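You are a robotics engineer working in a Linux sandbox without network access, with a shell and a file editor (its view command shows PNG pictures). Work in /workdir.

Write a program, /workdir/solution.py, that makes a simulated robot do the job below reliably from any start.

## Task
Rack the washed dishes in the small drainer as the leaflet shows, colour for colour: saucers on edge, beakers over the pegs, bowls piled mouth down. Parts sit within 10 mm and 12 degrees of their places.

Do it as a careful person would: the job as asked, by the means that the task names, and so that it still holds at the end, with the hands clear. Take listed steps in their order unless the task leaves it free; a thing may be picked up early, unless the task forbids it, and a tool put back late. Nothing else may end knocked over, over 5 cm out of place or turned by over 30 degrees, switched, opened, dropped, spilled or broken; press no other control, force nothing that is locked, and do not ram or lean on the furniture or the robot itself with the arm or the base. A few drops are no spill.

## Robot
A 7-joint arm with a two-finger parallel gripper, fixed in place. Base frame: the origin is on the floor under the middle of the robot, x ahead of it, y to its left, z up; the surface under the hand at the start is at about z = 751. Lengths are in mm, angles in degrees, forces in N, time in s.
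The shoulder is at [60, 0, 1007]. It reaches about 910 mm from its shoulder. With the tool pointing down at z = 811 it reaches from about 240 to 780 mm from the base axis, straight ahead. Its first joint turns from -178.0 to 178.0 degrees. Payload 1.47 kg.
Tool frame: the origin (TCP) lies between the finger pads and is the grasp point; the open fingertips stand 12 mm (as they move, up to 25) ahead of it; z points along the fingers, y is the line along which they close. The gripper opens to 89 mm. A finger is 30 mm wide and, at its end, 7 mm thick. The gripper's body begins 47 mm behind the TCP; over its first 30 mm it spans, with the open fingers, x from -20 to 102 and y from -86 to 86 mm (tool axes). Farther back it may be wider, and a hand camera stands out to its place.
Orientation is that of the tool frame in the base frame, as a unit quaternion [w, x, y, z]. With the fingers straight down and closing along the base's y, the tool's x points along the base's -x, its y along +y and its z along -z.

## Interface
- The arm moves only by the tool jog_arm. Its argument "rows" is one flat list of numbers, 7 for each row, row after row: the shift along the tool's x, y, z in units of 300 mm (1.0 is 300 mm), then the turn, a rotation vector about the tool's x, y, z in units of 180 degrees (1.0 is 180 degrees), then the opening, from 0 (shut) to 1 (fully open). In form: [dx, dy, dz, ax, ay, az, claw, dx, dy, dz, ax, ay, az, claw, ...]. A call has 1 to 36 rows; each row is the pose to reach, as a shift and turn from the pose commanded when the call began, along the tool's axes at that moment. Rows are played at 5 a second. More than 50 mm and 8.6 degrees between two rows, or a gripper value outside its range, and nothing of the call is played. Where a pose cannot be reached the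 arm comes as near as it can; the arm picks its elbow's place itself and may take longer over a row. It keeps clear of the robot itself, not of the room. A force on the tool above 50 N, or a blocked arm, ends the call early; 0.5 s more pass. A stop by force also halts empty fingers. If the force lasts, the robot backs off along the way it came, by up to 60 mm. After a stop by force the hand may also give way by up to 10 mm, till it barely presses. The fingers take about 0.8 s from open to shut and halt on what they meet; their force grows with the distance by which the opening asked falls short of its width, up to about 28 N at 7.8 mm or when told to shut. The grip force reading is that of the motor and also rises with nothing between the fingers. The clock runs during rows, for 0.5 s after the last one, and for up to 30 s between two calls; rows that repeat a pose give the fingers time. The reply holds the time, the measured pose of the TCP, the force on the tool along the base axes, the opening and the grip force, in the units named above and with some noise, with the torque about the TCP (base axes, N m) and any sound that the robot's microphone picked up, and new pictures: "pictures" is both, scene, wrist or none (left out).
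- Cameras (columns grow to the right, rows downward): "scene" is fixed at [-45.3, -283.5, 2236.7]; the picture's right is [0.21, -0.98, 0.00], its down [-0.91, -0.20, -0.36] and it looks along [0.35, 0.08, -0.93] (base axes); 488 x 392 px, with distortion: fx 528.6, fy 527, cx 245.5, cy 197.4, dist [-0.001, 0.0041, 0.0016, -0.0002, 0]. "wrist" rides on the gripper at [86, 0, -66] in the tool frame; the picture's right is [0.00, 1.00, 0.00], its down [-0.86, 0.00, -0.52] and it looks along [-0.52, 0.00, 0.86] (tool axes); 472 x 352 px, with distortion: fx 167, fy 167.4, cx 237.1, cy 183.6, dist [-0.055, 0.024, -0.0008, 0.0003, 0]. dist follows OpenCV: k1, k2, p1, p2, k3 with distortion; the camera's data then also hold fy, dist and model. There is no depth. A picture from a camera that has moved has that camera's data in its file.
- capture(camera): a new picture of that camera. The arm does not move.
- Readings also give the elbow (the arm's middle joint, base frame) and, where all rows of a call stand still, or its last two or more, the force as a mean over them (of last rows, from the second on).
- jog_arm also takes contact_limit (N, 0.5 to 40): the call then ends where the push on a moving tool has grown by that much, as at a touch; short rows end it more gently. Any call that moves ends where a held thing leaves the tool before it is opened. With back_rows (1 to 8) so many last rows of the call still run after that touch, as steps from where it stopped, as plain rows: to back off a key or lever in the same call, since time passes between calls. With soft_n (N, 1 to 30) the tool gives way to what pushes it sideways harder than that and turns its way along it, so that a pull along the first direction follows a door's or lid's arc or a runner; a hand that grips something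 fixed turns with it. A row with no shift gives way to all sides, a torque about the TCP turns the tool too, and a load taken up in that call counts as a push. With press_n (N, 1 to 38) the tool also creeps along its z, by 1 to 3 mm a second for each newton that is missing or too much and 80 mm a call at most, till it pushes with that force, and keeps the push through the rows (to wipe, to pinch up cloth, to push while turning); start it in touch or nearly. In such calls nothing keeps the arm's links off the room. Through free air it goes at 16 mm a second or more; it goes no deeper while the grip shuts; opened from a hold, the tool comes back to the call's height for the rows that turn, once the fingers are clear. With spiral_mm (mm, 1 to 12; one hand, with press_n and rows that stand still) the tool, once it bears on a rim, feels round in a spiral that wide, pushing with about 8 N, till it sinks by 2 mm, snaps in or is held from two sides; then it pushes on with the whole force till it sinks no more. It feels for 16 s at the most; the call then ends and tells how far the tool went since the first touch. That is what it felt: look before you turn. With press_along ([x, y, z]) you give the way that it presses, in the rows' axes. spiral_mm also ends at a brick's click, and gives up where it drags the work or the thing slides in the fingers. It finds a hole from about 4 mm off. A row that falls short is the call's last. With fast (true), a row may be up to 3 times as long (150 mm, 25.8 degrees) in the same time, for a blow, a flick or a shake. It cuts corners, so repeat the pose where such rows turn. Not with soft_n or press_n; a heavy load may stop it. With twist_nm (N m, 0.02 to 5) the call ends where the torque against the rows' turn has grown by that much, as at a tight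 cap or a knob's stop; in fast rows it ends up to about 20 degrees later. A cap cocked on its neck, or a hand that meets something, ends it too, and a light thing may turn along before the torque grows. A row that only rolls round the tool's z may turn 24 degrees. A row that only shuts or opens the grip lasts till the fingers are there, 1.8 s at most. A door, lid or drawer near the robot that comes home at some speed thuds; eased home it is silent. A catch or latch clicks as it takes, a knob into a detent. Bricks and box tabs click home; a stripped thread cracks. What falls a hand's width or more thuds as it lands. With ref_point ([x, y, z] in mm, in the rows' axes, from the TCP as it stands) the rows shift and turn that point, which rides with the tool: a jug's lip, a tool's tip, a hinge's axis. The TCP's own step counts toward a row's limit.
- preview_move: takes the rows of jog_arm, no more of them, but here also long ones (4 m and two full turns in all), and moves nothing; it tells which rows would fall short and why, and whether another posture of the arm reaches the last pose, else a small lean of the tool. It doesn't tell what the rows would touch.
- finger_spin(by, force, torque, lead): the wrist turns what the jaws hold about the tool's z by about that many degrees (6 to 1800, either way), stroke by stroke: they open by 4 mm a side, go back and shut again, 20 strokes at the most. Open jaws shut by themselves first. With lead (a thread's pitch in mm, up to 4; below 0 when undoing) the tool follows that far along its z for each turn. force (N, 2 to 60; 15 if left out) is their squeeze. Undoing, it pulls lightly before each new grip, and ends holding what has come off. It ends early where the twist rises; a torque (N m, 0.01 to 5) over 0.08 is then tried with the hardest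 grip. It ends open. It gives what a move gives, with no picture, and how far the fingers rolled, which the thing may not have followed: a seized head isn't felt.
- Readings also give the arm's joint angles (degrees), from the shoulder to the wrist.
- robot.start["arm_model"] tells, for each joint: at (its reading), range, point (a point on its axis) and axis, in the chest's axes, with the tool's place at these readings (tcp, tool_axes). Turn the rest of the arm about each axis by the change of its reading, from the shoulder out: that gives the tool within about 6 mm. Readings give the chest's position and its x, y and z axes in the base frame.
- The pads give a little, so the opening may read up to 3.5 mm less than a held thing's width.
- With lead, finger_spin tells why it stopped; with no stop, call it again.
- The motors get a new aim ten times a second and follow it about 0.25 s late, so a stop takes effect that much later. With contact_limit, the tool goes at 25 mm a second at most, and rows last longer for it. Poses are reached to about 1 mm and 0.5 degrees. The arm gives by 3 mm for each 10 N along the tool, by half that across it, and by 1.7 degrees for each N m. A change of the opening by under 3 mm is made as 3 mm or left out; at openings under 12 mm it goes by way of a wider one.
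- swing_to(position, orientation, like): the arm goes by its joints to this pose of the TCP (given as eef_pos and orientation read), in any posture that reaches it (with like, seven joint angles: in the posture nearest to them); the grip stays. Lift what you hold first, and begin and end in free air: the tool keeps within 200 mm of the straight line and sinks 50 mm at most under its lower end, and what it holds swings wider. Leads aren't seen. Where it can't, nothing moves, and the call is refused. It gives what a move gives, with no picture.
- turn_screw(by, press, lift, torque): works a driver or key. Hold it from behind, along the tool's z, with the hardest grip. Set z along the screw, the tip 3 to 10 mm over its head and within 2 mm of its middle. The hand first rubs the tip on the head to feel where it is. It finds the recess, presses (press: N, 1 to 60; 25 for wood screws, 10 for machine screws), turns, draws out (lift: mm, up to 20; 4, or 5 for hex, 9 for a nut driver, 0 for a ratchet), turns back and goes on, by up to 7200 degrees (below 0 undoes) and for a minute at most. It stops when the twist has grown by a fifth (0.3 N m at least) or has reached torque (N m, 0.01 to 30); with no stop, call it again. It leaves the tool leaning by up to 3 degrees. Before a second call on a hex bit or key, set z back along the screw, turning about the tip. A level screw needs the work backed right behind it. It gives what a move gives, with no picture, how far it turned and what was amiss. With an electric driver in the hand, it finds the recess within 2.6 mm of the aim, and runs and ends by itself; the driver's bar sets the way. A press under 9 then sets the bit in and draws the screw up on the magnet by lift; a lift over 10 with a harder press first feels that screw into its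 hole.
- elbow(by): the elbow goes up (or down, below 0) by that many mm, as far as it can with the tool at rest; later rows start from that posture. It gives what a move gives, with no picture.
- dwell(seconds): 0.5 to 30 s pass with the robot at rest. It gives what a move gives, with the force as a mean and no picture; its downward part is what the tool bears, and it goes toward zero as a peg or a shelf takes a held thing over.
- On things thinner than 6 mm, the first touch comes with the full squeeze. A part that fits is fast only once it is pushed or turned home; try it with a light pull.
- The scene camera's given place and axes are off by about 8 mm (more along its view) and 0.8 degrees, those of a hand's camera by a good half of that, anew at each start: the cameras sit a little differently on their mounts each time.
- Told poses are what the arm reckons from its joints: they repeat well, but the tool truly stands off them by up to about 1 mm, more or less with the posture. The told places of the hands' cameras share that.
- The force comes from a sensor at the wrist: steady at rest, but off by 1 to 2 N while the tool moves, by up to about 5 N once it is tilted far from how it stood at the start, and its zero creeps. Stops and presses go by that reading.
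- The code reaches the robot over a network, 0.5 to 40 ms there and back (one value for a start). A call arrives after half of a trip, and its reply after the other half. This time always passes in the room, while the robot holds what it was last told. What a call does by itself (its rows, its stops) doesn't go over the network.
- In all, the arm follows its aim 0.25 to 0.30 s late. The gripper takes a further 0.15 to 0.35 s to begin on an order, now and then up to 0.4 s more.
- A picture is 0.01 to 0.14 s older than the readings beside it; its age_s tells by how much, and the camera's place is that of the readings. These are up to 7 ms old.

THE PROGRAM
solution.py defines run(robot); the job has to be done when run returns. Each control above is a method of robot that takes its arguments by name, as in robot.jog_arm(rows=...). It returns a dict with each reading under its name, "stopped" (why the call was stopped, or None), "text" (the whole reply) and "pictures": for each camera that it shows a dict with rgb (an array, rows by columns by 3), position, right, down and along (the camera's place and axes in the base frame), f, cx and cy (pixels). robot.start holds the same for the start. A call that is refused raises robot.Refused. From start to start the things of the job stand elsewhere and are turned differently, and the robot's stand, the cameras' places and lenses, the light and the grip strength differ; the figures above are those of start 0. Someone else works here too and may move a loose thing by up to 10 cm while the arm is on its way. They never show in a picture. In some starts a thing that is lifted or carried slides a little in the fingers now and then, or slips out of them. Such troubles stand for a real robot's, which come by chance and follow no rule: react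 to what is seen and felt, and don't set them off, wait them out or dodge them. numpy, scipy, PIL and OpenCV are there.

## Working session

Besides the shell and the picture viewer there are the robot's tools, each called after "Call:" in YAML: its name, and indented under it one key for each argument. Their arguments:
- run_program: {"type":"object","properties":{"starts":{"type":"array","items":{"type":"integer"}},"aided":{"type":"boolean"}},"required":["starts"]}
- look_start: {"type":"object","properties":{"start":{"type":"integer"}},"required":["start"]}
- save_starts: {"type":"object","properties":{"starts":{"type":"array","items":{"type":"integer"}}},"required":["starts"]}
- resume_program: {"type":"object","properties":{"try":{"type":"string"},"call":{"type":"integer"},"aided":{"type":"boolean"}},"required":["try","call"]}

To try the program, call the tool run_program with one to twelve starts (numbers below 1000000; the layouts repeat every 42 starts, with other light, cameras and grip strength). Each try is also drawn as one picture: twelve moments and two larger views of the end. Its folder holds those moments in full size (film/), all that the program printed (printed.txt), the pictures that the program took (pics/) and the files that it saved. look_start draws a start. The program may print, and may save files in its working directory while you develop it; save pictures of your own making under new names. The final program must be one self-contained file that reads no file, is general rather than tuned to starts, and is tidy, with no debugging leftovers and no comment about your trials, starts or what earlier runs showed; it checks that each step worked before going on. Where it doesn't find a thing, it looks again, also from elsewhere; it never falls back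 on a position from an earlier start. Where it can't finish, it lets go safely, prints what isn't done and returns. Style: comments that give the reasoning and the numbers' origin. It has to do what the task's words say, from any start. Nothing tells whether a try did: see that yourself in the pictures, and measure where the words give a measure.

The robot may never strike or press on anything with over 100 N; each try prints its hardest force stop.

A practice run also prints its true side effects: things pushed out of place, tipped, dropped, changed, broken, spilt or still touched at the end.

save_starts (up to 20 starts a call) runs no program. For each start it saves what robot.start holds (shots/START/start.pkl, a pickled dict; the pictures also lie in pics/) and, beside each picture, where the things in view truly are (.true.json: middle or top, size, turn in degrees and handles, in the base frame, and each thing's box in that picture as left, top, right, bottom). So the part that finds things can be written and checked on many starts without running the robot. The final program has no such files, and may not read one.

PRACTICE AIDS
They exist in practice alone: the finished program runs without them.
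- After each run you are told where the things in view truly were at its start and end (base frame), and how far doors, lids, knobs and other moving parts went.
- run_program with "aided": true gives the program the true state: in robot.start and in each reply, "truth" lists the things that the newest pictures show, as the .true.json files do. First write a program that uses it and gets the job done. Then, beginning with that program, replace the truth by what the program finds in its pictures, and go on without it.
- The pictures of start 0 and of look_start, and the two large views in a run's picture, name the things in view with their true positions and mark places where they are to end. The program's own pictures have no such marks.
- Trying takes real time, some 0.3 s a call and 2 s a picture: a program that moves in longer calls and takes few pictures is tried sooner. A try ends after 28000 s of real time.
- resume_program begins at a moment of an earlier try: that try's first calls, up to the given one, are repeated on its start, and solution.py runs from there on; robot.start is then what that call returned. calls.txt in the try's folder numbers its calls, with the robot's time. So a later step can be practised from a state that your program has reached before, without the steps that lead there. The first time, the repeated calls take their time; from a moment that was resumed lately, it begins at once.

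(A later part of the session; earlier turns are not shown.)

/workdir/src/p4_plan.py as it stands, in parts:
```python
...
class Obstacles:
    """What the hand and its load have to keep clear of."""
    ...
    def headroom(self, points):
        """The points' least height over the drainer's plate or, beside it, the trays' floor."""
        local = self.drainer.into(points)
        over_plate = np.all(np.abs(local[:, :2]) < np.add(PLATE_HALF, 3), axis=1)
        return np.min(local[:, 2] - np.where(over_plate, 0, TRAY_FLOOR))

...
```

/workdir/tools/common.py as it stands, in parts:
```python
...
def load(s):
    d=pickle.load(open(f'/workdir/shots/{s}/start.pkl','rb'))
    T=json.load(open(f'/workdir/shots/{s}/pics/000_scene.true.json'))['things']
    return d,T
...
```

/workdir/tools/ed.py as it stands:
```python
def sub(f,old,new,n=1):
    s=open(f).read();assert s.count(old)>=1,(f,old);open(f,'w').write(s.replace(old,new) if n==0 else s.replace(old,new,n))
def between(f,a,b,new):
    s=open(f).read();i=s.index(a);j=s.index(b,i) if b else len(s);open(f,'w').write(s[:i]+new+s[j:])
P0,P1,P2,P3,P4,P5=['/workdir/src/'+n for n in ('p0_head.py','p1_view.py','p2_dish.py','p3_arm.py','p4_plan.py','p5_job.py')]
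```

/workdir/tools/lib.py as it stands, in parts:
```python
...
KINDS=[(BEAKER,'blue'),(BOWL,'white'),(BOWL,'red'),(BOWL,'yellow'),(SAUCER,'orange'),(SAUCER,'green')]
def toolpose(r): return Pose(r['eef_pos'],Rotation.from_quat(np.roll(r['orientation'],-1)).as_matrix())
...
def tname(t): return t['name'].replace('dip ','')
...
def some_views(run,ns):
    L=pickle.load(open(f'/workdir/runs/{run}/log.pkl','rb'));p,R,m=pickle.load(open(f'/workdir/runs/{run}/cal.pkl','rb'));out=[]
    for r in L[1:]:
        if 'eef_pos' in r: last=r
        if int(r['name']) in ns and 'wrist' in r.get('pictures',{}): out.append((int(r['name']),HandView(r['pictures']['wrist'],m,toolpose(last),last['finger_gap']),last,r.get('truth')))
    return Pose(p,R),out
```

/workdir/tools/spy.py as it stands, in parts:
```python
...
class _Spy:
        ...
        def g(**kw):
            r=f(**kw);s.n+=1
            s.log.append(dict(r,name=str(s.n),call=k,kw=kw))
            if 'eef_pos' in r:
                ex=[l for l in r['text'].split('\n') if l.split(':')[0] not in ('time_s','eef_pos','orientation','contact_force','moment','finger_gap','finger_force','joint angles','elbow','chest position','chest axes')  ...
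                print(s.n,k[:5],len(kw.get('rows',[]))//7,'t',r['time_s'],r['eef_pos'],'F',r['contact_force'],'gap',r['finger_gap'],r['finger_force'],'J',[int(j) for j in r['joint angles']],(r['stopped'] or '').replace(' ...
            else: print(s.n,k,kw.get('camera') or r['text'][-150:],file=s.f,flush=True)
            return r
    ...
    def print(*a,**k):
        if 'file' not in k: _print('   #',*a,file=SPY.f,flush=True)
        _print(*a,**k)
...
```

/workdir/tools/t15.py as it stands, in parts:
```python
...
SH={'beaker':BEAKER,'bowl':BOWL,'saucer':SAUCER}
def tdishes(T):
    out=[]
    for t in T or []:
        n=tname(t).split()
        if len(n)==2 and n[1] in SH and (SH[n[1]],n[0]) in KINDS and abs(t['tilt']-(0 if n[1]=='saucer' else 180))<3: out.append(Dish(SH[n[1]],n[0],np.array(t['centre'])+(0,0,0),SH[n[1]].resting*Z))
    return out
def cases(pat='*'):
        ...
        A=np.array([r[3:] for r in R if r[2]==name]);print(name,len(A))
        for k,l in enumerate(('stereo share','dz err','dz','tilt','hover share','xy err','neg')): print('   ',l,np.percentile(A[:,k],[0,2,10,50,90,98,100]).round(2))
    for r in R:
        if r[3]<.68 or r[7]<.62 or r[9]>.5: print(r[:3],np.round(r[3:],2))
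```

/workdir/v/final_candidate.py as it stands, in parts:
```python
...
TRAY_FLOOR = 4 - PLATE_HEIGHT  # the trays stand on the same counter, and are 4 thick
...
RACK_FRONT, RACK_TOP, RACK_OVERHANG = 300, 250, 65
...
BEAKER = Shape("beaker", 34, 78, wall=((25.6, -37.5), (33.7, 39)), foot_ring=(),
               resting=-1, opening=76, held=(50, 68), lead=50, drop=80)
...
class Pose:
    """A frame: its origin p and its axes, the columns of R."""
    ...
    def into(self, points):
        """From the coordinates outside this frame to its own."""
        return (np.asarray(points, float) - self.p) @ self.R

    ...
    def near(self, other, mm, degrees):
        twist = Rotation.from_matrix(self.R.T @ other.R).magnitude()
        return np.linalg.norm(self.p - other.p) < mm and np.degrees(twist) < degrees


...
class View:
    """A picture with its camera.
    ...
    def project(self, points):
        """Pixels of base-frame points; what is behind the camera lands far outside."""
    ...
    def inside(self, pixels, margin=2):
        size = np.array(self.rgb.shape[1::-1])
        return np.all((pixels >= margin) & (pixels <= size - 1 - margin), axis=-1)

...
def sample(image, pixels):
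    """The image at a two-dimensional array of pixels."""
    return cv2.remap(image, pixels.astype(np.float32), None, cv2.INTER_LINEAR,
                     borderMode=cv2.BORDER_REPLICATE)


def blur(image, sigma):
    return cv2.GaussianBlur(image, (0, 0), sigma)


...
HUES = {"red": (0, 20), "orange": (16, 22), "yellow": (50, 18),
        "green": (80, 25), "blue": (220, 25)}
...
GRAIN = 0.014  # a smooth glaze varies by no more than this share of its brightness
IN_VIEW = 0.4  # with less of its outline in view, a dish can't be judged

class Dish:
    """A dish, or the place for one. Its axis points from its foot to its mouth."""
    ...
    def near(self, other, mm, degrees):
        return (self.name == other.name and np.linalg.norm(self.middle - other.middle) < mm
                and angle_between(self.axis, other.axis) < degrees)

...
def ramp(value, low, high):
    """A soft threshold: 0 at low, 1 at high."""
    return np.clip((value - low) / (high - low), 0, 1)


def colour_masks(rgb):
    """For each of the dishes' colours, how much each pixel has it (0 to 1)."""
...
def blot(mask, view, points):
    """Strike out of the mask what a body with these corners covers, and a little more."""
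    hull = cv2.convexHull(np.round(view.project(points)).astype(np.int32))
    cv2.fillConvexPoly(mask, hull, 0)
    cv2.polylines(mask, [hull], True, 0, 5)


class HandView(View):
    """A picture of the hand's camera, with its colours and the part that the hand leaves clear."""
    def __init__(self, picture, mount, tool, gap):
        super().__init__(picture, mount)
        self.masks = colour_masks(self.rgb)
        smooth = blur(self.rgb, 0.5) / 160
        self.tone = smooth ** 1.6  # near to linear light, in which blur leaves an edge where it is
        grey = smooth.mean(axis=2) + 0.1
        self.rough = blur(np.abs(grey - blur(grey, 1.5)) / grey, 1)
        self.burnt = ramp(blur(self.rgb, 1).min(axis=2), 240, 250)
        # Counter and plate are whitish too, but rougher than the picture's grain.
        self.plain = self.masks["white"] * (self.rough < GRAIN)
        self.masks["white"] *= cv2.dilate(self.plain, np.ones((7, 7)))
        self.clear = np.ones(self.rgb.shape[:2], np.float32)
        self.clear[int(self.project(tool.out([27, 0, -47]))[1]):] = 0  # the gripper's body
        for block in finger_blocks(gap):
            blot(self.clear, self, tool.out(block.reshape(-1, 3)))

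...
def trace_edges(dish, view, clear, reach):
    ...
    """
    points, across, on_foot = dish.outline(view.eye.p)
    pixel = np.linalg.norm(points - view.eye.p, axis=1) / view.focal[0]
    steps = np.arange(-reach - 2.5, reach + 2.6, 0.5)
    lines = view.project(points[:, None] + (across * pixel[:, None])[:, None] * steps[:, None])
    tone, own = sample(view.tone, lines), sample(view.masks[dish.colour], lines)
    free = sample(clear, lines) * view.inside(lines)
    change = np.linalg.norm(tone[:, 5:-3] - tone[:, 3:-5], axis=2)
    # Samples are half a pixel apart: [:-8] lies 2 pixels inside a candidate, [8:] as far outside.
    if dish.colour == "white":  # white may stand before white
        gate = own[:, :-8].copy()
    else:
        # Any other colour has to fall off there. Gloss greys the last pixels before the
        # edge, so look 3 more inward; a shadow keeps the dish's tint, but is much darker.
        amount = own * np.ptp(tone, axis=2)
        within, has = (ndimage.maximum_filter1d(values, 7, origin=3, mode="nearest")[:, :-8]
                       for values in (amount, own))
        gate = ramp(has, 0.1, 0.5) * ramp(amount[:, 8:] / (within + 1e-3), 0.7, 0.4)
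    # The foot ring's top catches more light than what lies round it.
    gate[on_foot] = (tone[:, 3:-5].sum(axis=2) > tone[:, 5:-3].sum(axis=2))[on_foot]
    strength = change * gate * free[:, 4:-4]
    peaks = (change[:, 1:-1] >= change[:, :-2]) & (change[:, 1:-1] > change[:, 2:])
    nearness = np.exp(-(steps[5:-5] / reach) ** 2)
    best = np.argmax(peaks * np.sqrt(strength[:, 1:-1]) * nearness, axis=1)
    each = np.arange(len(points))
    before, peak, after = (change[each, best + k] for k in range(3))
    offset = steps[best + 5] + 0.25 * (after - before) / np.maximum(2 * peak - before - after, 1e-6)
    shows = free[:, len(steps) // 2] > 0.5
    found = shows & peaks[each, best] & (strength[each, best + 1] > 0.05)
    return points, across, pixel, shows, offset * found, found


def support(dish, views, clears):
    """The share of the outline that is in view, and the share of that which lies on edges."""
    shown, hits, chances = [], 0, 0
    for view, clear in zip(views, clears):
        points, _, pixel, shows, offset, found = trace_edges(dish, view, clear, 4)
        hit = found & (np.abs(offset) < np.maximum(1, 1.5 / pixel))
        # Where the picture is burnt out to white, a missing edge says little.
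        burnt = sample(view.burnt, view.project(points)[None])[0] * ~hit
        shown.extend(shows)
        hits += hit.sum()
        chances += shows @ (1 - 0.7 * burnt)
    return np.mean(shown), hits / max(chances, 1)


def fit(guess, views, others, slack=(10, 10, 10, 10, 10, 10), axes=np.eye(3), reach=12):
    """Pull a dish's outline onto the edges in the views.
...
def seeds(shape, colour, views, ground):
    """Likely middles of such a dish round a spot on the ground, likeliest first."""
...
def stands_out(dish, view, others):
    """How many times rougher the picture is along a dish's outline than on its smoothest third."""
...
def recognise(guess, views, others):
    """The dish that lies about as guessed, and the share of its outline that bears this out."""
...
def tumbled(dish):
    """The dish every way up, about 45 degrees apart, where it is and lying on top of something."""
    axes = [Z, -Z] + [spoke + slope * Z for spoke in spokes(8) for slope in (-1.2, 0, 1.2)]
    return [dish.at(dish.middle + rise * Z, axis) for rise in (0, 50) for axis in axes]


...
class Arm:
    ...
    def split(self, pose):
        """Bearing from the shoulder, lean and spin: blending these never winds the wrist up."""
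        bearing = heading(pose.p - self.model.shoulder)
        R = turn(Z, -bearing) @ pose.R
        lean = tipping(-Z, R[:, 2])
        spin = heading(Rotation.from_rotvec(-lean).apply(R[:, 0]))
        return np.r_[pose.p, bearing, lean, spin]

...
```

View /workdir/v/top.png

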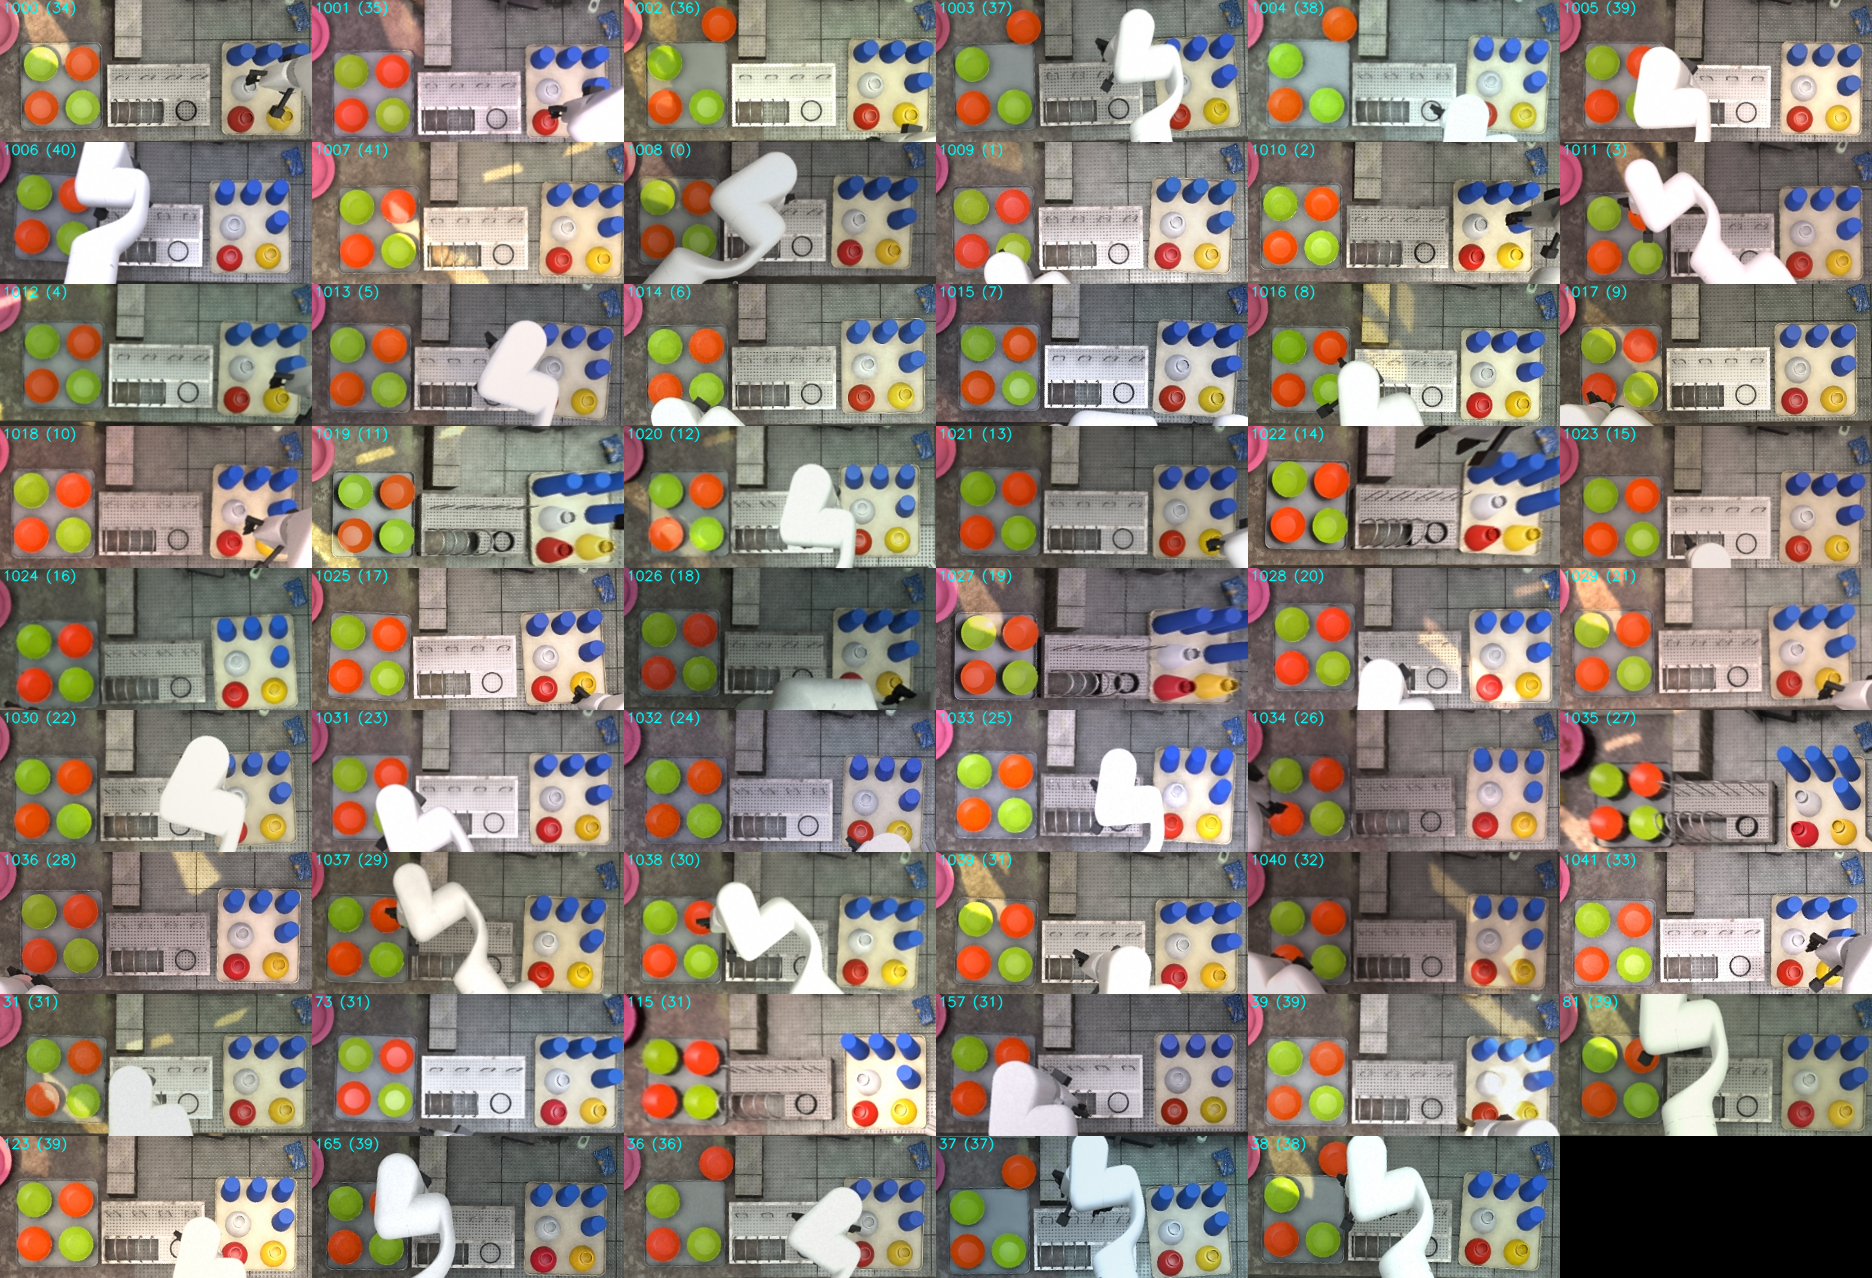

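```bash
cd /workdir/tools && cat > t18.py <<'EOF'
from t15 import *
# how much of each dish the colour masks cover in the scene picture
R=[]
for f in glob.glob('/workdir/shots/*'):
    s=int(os.path.basename(f));d,T=load(s);v=View(d['pictures']['scene']);M=colour_masks(v.rgb)
    hsv=cv2.cvtColor(blur(v.rgb,.6)/255,cv2.COLOR_RGB2HSV)
    for t in T:
        n=tname(t).split()
        if len(n)==2 and n[1] in SH and (SH[n[1]],n[0]) in KINDS and n[0]!='white':
            k=[k for k in t if 'box' in k][0];l,tp,r,b=t[k];m=np.zeros(v.rgb.shape[:2],np.uint8)
            cv2.ellipse(m,(((l+r)/2,(tp+b)/2),((r-l)*.7,(b-tp)*.7),0),1,-1);m=m>0
            if m.sum()<30: continue
            h=hsv[m];own=M[n[0]][m];ref=np.percentile(h[:,2],15)
            dh=(h[:,0]-HUES[n[0]][0]+180)%360-180
            bl=(own<.5)&(h[:,2]>.8)&(abs(dh)<40)&(h[:,1]>.1)
            if bl.mean()>.12: R.append((round(bl.mean(),2),s,tname(t),np.median(h[bl],axis=0).round(2).tolist()))
for r in sorted(R,reverse=True)[:25]: print(r[:3],np.round(r[3],2))
EOF
python t18.py; python - <<'EOF'
import sys;sys.path.insert(0,'/workdir/tools')
from t15 import *
for run,n,D,d,oth,V in cases('028_start31'):
    if n==568:
        for v in V[:2]:
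            hsv=cv2.cvtColor(blur(v.rgb,.6)/255,cv2.COLOR_RGB2HSV);c=v.project(d.middle).astype(int)
            print(' '.join('%d/%.2f/%.2f'%tuple(hsv[c[1],c[0]+k]) for k in range(-24,48,4)))
EOF
```

```text
13/0.77/0.89 13/0.77/0.86 10/0.53/0.91 12/0.50/0.90 11/0.48/0.90 11/0.46/0.90 11/0.45/0.90 12/0.36/0.91 26/0.19/0.92 33/0.17/0.92 45/0.15/0.93 48/0.15/0.92 38/0.20/0.93 32/0.22/0.92 28/0.18/0.91 40/0.12/0.86 19/0.02/0.74 163/0.01/0.74
13/0.79/0.83 12/0.77/0.82 11/0.63/0.86 10/0.64/0.83 10/0.64/0.83 10/0.65/0.83 11/0.66/0.83 11/0.66/0.83 17/0.37/0.88 30/0.23/0.88 36/0.20/0.88 29/0.25/0.86 26/0.27/0.88 23/0.27/0.89 9/0.19/0.55 20/0.04/0.59 44/0.14/0.86 43/0.12/0.84Traceback (most recent call last):
  File "/workdir/tools/t18.py", line 10, in <module>
    k=[k for k in t if 'box' in k][0];l,tp,r,b=t[k];m=np.zeros(v.rgb.shape[:2],np.uint8)
      ~~~~~~~~~~~~~~~~~~~~~~~~~~~~^^^
IndexError: list index out of range
```

```bash
cd /workdir/tools && python - <<'EOF'
s=open('t18.py').read()
s=s.replace("k=[k for k in t if 'box' in k][0];l,tp,r,b=t[k];","q=v.project(Dish(SH[n[1]],n[0],t['centre'],SH[n[1]].resting*Z).skin);(l,tp),(r,b)=q.min(0),q.max(0);")
open('t18.py','w').write(s)
EOF
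python t18.py; python -c "
from common import *
print(load(1000)[1][2])"
```

```text
(np.float64(0.36), 73, 'green saucer') [79.86  0.38  0.95]
(np.float64(0.26), 1007, 'yellow bowl') [34.33  0.29  0.92]
(np.float64(0.26), 1007, 'red bowl') [32.16  0.29  0.86]
(np.float64(0.24), 8, 'green saucer') [47.9   0.63  1.  ]
(np.float64(0.22), 1010, 'yellow bowl') [51.58  0.21  1.  ]
(np.float64(0.21), 1029, 'red bowl') [26.45  0.28  0.89]
(np.float64(0.21), 39, 'yellow bowl') [61.42  0.21  0.94]
(np.float64(0.16), 1028, 'red bowl') [17.31  0.27  0.94]
(np.float64(0.15), 7, 'yellow bowl') [33.07  0.25  0.92]
(np.float64(0.14), 1027, 'green saucer') [53.03  0.42  0.95]
(np.float64(0.13), 73, 'yellow bowl') [43.37  0.18  0.87]
(np.float64(0.13), 18, 'yellow bowl') [40.76  0.24  0.86]
(np.float64(0.13), 9, 'yellow bowl') [37.61  0.24  0.81]
{'name': 'green saucer', 'centre': [281.0, 395.0, 761.0], 'size': [116.0, 116.0, 25.0], 'yaw': -37.0, 'tilt': 0, 'foot_top_z': [748.0, 773.0], 'box': [221, 260, 263, 301]}
```

```bash
cd /workdir && cp -r src v/src_027 && cd tools && cat > t19.py <<'EOF'
from t15 import *
from multiprocessing import Pool
# search from scratch in stereo pairs: shares of true and of false finds
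def one(f):
    out=[];cal,I=pickle.load(open(f,'rb'));D=Pose(*cal[:2]);run=os.path.basename(f)[:-4]
    for n,P in [I[k] for k in (0,4,7) if k<len(I)]:
        if not(P[0][2] and P[1][2]): continue
        V=[HandView(p,cal[2],toolpose(l),l['finger_gap']) for p,l,_ in P[:2]];g=toolpose(P[0][1]).out([0,0,250]);g[2]=D.p[2]+TRAY_FLOOR
        T=[t for p in P for t in p[2] or []];tr=[d for d in tdishes(P[1][2]) if any(d.near(e,1.5,5) for e in tdishes(P[0][2]))]
        for sh,c in KINDS:
            F=[recognise(Dish(sh,c,m,sh.resting*Z),V,[]) for m in seeds(sh,c,V,g)]
            F=[(d,s) for d,s in F if D.into(d.middle)[1]<RACK_FRONT and Obstacles(D,[]).headroom(d.skin)>-16]
            for d in tr:
                if d.name==f'{c} {sh.name}' and np.linalg.norm(d.middle-g)<150 and abs(D.into(d.middle)[0])>175:
                    b=max([(s,np.linalg.norm((e.middle-d.middle)[:2])) for e,s in F if e.near(d,6,8)],default=(0,0));out.append((run,n,d.name,1,*b))
            b=max([(s,D.into(e.middle).round().tolist()) for e,s in F if not any(tname(t)==e.name and np.linalg.norm(e.middle-t['centre'])<40 for t in T)],default=(0,0));out.append((run,n,f'{c} {sh.name}',0,*b))
    return out
if __name__=='__main__':
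    cv2.setNumThreads(1)
    with Pool(2) as p: R=sum(p.map(one,sorted(glob.glob(f"/workdir/v/hov/{sys.argv[1] if len(sys.argv)>1 else '*'}.pkl")),1),[])
    for name in sorted({r[2] for r in R}):
        a=[r[4:] for r in R if r[2]==name and r[3]];b=[r[4] for r in R if r[2]==name and not r[3]]
        print(name,len(a),'true',np.percentile(np.array(a)[:,0],[0,2,10,50]).round(2),'err',np.percentile(np.array(a)[:,1],[50,98]).round(2),'false',np.percentile(b,[50,90,98,100]).round(2))
    for r in sorted([r for r in R if r[3] and r[4]<.7],key=lambda r:r[4])[:8]+sorted([r for r in R if not r[3] and r[4]>.5],key=lambda r:-r[4])[:10]: print(r[:4],round(r[4],2),r[5])
EOF
export OMP_NUM_THREADS=1 OPENBLAS_NUM_THREADS=1; time python t19.py
```

```text
blue beaker 135 true [0.76 0.88 0.93 0.97] err [0.78 2.05] false [0.   0.35 0.43 0.48]
green saucer 47 true [0.96 0.96 0.96 0.99] err [0.74 1.71] false [0.   0.08 0.45 0.63]
orange saucer 25 true [0.7  0.83 0.98 1.  ] err [0.62 2.02] false [0.19 0.43 0.53 0.71]
red bowl 40 true [0.83 0.85 0.87 0.91] err [0.81 1.73] false [0.16 0.25 0.28 0.36]
white bowl 98 true [0.66 0.72 0.82 0.88] err [0.87 1.91] false [0.34 0.42 0.49 0.52]
yellow bowl 30 true [0.76 0.82 0.91 0.95] err [0.91 1.97] false [0.19 0.27 0.32 0.4 ]
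('028_start39', 140, 'white bowl', 1) 0.66 1.4367523202570793
('028_start31', 436, 'orange saucer', 1) 0.7 2.4837237036249693
('019_start25', 201, 'orange saucer', 0) 0.71 [83.0, -62.0, 1.0]
('019_start20', 190, 'orange saucer', 0) 0.66 [84.0, -60.0, -1.0]
('026_start85', 33, 'green saucer', 0) 0.63 [377.0, -63.0, -10.0]
('019_start22', 185, 'orange saucer', 0) 0.62 [86.0, -64.0, 2.0]
('019_start18', 35, 'orange saucer', 0) 0.55 [255.0, -73.0, -17.0]
('026_start93', 33, 'green saucer', 0) 0.53 [379.0, -74.0, -12.0]
('020_start44', 35, 'white bowl', 0) 0.52 [287.0, 281.0, -2.0]
('023_start44', 35, 'white bowl', 0) 0.5 [284.0, 277.0, 5.0]
real	2m10.230s
user	4m11.577s
sys	0m1.257s
```

```bash
cd /workdir/tools && python - <<'EOF'
from ed import *
sub(P2,'''        self.plain = self.masks["white"] * (self.rough < GRAIN)
        self.masks["white"] *= cv2.dilate(self.plain, np.ones((7, 7)))
''','''        self.plain = self.masks["white"] * (self.rough < GRAIN)
        self.masks["white"] *= cv2.dilate(self.plain, np.ones((7, 7)))
        self.glazed = cv2.dilate(np.float32(self.rough < GRAIN), np.ones((7, 7)))
''')
sub(P2,'''        gate = ramp(has, 0.1, 0.5) * ramp(amount[:, 8:] / (within + 1e-3), 0.7, 0.4)
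''','''        gate = ramp(has, 0.1, 0.5) * ramp(amount[:, 8:] / (within + 1e-3), 0.7, 0.4)
        if reach <= 4:
            # Sun and gloss can wash the colour out of half a dish. Close to the outline,
            # the edge of anything smooth will do there.
            washed = np.max(change * gate, axis=1) < FAINT
            gate[washed] = (sample(view.glazed, lines)[:, :-8] * (1 - own[:, 8:]))[washed]
''')
sub(P2,"best + 1] > 0.05)","best + 1] > FAINT)")
sub(P2,"IN_VIEW = 0.4 ","FAINT = 0.05  # a smaller step in tone from pixel to pixel may be grain\nIN_VIEW = 0.4 ")
sub(P2,'''    shown, hits, chances = [], 0, 0
''','''    shown, tinted, hits, chances = [], [0], 0, 0
''')
sub(P2,'''    return np.mean(shown), hits / max(chances, 1)
''','''        skin = view.project(dish.skin)[None]
        tinted.extend(sample(view.masks[dish.colour], skin)[sample(clear, skin) * view.inside(skin) > 0.5])
    return np.mean(shown), hits / max(chances, 1) * ramp(np.mean(tinted), 0.05, 0.2)
''')
EOF
export OMP_NUM_THREADS=1 OPENBLAS_NUM_THREADS=1; python t19.py; sed -i "s/('stereo share','dz err','dz','tilt','hover share','xy err','neg')): print/('stereo share','dz err','dz','tilt','hover share','xy err','neg')): k in (1,3) or print/; s/r\[9\]>.5:/r[9]>.58:/" t15.py; python t15.py
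```

```text
blue beaker 135 true [0.85 0.89 0.93 0.97] err [0.77 2.06] false [0.   0.47 0.51 0.53]
green saucer 47 true [0.96 0.96 0.96 0.99] err [0.74 1.71] false [0.   0.35 0.49 0.62]
orange saucer 25 true [0.89 0.93 0.98 1.  ] err [0.62 2.07] false [0.34 0.47 0.54 0.71]
red bowl 40 true [0.83 0.85 0.87 0.91] err [0.81 1.73] false [0.27 0.32 0.37 0.38]
white bowl 98 true [0.66 0.72 0.82 0.88] err [0.87 1.91] false [0.34 0.42 0.49 0.52]
yellow bowl 30 true [0.78 0.83 0.91 0.95] err [0.91 1.97] false [0.27 0.34 0.41 0.46]
('028_start39', 140, 'white bowl', 1) 0.66 1.4367523202570793
('019_start25', 201, 'orange saucer', 0) 0.71 [83.0, -62.0, 1.0]
('019_start22', 185, 'orange saucer', 0) 0.62 [86.0, -64.0, 2.0]
('026_start85', 33, 'green saucer', 0) 0.62 [379.0, -66.0, -12.0]
('028_start39', 200, 'orange saucer', 0) 0.59 [292.0, -58.0, -7.0]
('024_start50', 33, 'orange saucer', 0) 0.54 [277.0, -78.0, -16.0]
('019_start26', 41, 'green saucer', 0) 0.54 [390.0, -65.0, -10.0]
('019_start17', 34, 'green saucer', 0) 0.53 [389.0, -63.0, -12.0]
('026_start90', 33, 'blue beaker', 0) 0.53 [498.0, 255.0, 17.0]
('020_start29', 121, 'orange saucer', 0) 0.53 [259.0, -68.0, -15.0]
('023_start43', 33, 'blue beaker', 0) 0.52 [499.0, 255.0, 24.0]
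blue beaker 206
    stereo share [0.85 0.88 0.94 0.98 1.   1.   1.  ]
    dz [-1.88 -1.52 -1.23 -0.65 -0.03  0.31  0.65]
    hover share [0.44 0.57 0.86 1.   1.   1.   1.  ]
    xy err [0.04 0.08 0.27 0.64 1.18 1.92 3.93]
    neg [0.12 0.14 0.22 0.31 0.44 0.5  0.6 ]
green saucer 111
    stereo share [0.77 0.97 0.98 1.   1.   1.   1.  ]
    dz [-1.25 -1.09 -0.81 -0.07  0.94  1.29  1.58]
    hover share [0.72 0.78 0.82 0.87 0.92 0.96 0.98]
    xy err [0.08 0.13 0.37 0.84 1.58 2.84 3.8 ]
    neg [0.12 0.12 0.19 0.33 0.48 0.55 0.58]
orange saucer 120
    stereo share [0.91 0.94 0.97 1.   1.   1.   1.  ]
    dz [-3.66 -3.62 -0.74 -0.    0.51  0.8   0.91]
    hover share [0.78 0.81 0.84 0.86 0.92 0.96 0.98]
    xy err [0.06 0.18 0.42 0.96 1.72 2.52 3.03]
    neg [0.15 0.15 0.18 0.28 0.44 0.52 0.55]
red bowl 57
    stereo share [0.48 0.86 0.92 0.97 0.99 1.   1.  ]
    dz [-1.18 -0.92 -0.72 -0.38  0.31  0.59 32.68]
    hover share [0.   0.77 0.81 0.89 0.95 0.96 0.97]
    xy err [0.15 0.15 0.26 0.67 1.19 1.5  1.54]
    neg [0.   0.15 0.2  0.29 0.37 0.41 0.47]
white bowl 56
    stereo share [0.68 0.72 0.83 0.91 0.95 0.96 0.98]
    dz [-0.53 -0.45 -0.04  0.81  1.33  1.68  1.88]
    hover share [0.77 0.78 0.81 0.86 0.9  0.93 0.93]
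    xy err [0.06 0.1  0.28 0.62 1.3  1.58 3.59]
    neg [0.16 0.23 0.3  0.42 0.51 0.57 0.6 ]
yellow bowl 57
    stereo share [0.89 0.91 0.94 0.98 0.99 0.99 0.99]
    dz [-0.63 -0.54 -0.19  0.28  0.67  1.02  1.2 ]
    hover share [0.79 0.81 0.84 0.89 0.93 0.95 0.96]
    xy err [0.13 0.21 0.28 0.67 1.23 1.64 3.33]
    neg [0.14 0.23 0.25 0.32 0.4  0.44 0.44]
('024_start54', 248, 'red bowl') [ 0.48  0.27 32.68  0.38  0.    1.17  0.  ]
('026_start102', 128, 'white bowl') [ 0.96  0.06 -0.1   0.3   0.88  0.95  0.6 ]
('028_start39', 69, 'blue beaker') [ 0.94 -1.5  -1.3   0.36  0.61  0.61  0.27]
('028_start39', 89, 'blue beaker') [ 0.91 -1.35 -1.15  0.47  0.57  0.43  0.6 ]
('028_start39', 304, 'blue beaker') [ 0.96 -1.36 -1.15  0.27  0.47  0.63  0.28]
('028_start39', 324, 'blue beaker') [ 0.96 -1.49 -1.28  0.09  0.45  0.79  0.24]
('028_start39', 354, 'blue beaker') [ 0.95 -1.08 -0.88  0.16  0.44  0.29  0.29]
('028_start39', 374, 'blue beaker') [ 0.94 -1.53 -1.33  0.05  0.46  0.4   0.23]
```

```bash
cd /workdir/tools && python - <<'EOF'
from ed import *
sub(P2,'''    # Samples are half a pixel apart:''','''    washed = np.zeros(len(points), bool)
    # Samples are half a pixel apart:''')
sub(P2,'''            washed = np.max(change * gate, axis=1) < FAINT
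''','''            washed = (np.max(change * gate, axis=1) < FAINT) & ~on_foot
''')
sub(P2,"shows, offset * found, found\n","shows, offset * found, found * np.where(washed, WASHED, 1)\n")
sub(P2,"hit = found & (np.abs","hit = found * (np.abs")
sub(P2,"[0] * ~hit","[0] * (hit == 0)")
sub(P2,"FAINT = 0.05","WASHED = 0.6\nFAINT = 0.05")
EOF
cat > t20.py <<'EOF'
from t15 import *
import lib
from multiprocessing import Pool
def one(f):
    cal,I=pickle.load(open(f,'rb'));D=Pose(*cal[:2]);n,P=I[2]
    V=[HandView(p,cal[2],toolpose(l),l['finger_gap']) for p,l,_ in P[:2]];g=toolpose(P[0][1]).out([0,0,250]);g[2]=D.p[2]+TRAY_FLOOR
    G=[t for m in seeds(BEAKER,'blue',V,g) if D.into(m)[1]>215 and D.into(m)[0]>440 for t in tumbled(Dish(BEAKER,'blue',m,-Z))][:52];o=[]
    for w in (0,.6,1):
        lib.WASHED=w;F=[recognise(q,V,[]) for q in G]
        o.append(max([s for d,s in F if D.into(d.middle)[1]<RACK_FRONT and D.into(d.middle)[1]>200 and Obstacles(D,[]).headroom(d.skin)>-16],default=0))
    return o
if __name__=='__main__':
    cv2.setNumThreads(1)
    with Pool(2) as p: R=np.array(p.map(one,sorted(glob.glob("/workdir/v/hov/*.pkl")),1))
    print(np.percentile(R,[50,90,96,100],axis=0).round(2).T)
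EOF
export OMP_NUM_THREADS=1 OPENBLAS_NUM_THREADS=1; time python t20.py
```

```text
[[0.51 0.66 0.67 0.68]
 [0.55 0.69 0.72 0.73]
 [0.62 0.72 0.73 0.77]]
real	1m16.980s
user	2m30.601s
sys	0m0.501s
```

```bash
cd /workdir/tools && cat > t21.py <<'EOF'
from t15 import *
import lib
from multiprocessing import Pool
def glaze(d,V):
    o=[]
    for v in V:
        a=np.ones_like(v.clear);blot(a,v,d.skin);m=cv2.erode(1-a,np.ones((9,9)))*v.clear>.5
        if m.any(): o.append(v.glazed[m].mean())
    return np.mean(o) if o else 1
def one(f):
    cal,I=pickle.load(open(f,'rb'));D=Pose(*cal[:2]);n,P=I[2];out=[]
    V=[HandView(p,cal[2],toolpose(l),l['finger_gap']) for p,l,_ in P[:2]];g=toolpose(P[0][1]).out([0,0,250]);g[2]=D.p[2]+TRAY_FLOOR
    G=[t for m in seeds(BEAKER,'blue',V,g) if D.into(m)[1]>215 and D.into(m)[0]>440 for t in tumbled(Dish(BEAKER,'blue',m,-Z))][:52]
    for d,s in [recognise(q,V,[]) for q in G]:
        if s>.55 and 200<D.into(d.middle)[1]<RACK_FRONT: out.append(('false',np.mean([stands_out(d,v,[]) for v in V]),glaze(d,V)))
    for n,P in I[2::3]:
        V=[HandView(p,cal[2],toolpose(l),l['finger_gap']) for p,l,_ in P[:2]];g=toolpose(P[0][1]).out([0,0,250]);ds=tdishes(P[1][2])
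        for d in ds:
            if np.linalg.norm(d.middle-g)<260:
                oth=[e for e in ds if e is not d];d,sh,s=fit(d,V,oth,reach=5)
                if s>.6 and sh>.4: out.append((d.name,np.mean([stands_out(d,v,oth) for v in V]),glaze(d,V)))
    return out
if __name__=='__main__':
    cv2.setNumThreads(1)
    with Pool(2) as p: R=sum(p.map(one,sorted(glob.glob("/workdir/v/hov/*.pkl")),1),[])
    for n in sorted({r[0] for r in R}):
        A=np.array([r[1:] for r in R if r[0]==n]);print(n,len(A),*np.percentile(A,[0,2,50,98,100],axis=0).round(2).T)
EOF
export OMP_NUM_THREADS=1 OPENBLAS_NUM_THREADS=1; time python t21.py
```

```text
blue beaker 310 [ 3.93  4.86 12.57 31.44 38.13] [0.52 0.68 0.93 0.98 0.99]
false 159 [0.87 1.02 1.33 1.81 1.92] [0.   0.01 0.11 0.38 0.52]
green saucer 132 [ 4.09  4.49  9.9  23.51 26.04] [0.94 0.95 1.   1.   1.  ]
orange saucer 87 [ 3.5   3.85  8.26 15.41 17.51] [0.91 0.94 1.   1.   1.  ]
red bowl 105 [2.45 2.84 5.24 8.48 9.41] [0.44 0.53 0.69 0.75 0.77]
white bowl 108 [ 2.1   2.47  4.3   9.6  15.99] [0.8  0.8  0.9  0.97 0.97]
yellow bowl 115 [2.29 2.43 4.31 6.35 7.06] [0.71 0.74 0.84 0.91 0.95]
real	0m39.972s
user	1m15.819s
sys	0m0.687s
```

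```bash
cd /workdir/tools && cat > t22.py <<'EOF'
from t15 import *
D,V=some_views('028_start36',[192,194,212,214])
ims=[]
for n,v,l,T in V[:2]:
    im=cv2.resize(np.clip(v.rgb*1.3,0,255).astype(np.uint8)[:,:,::-1],None,fx=3,fy=3,interpolation=cv2.INTER_CUBIC)[:800,250:1150]
    ims.append(im);print(D.into(v.eye.p).round())
cv2.imwrite('/workdir/v/hov.png',np.hstack(ims))
EOF
python t22.py
```

```text
[-135.  256.  315.]
[-300.  221.  315.]
```

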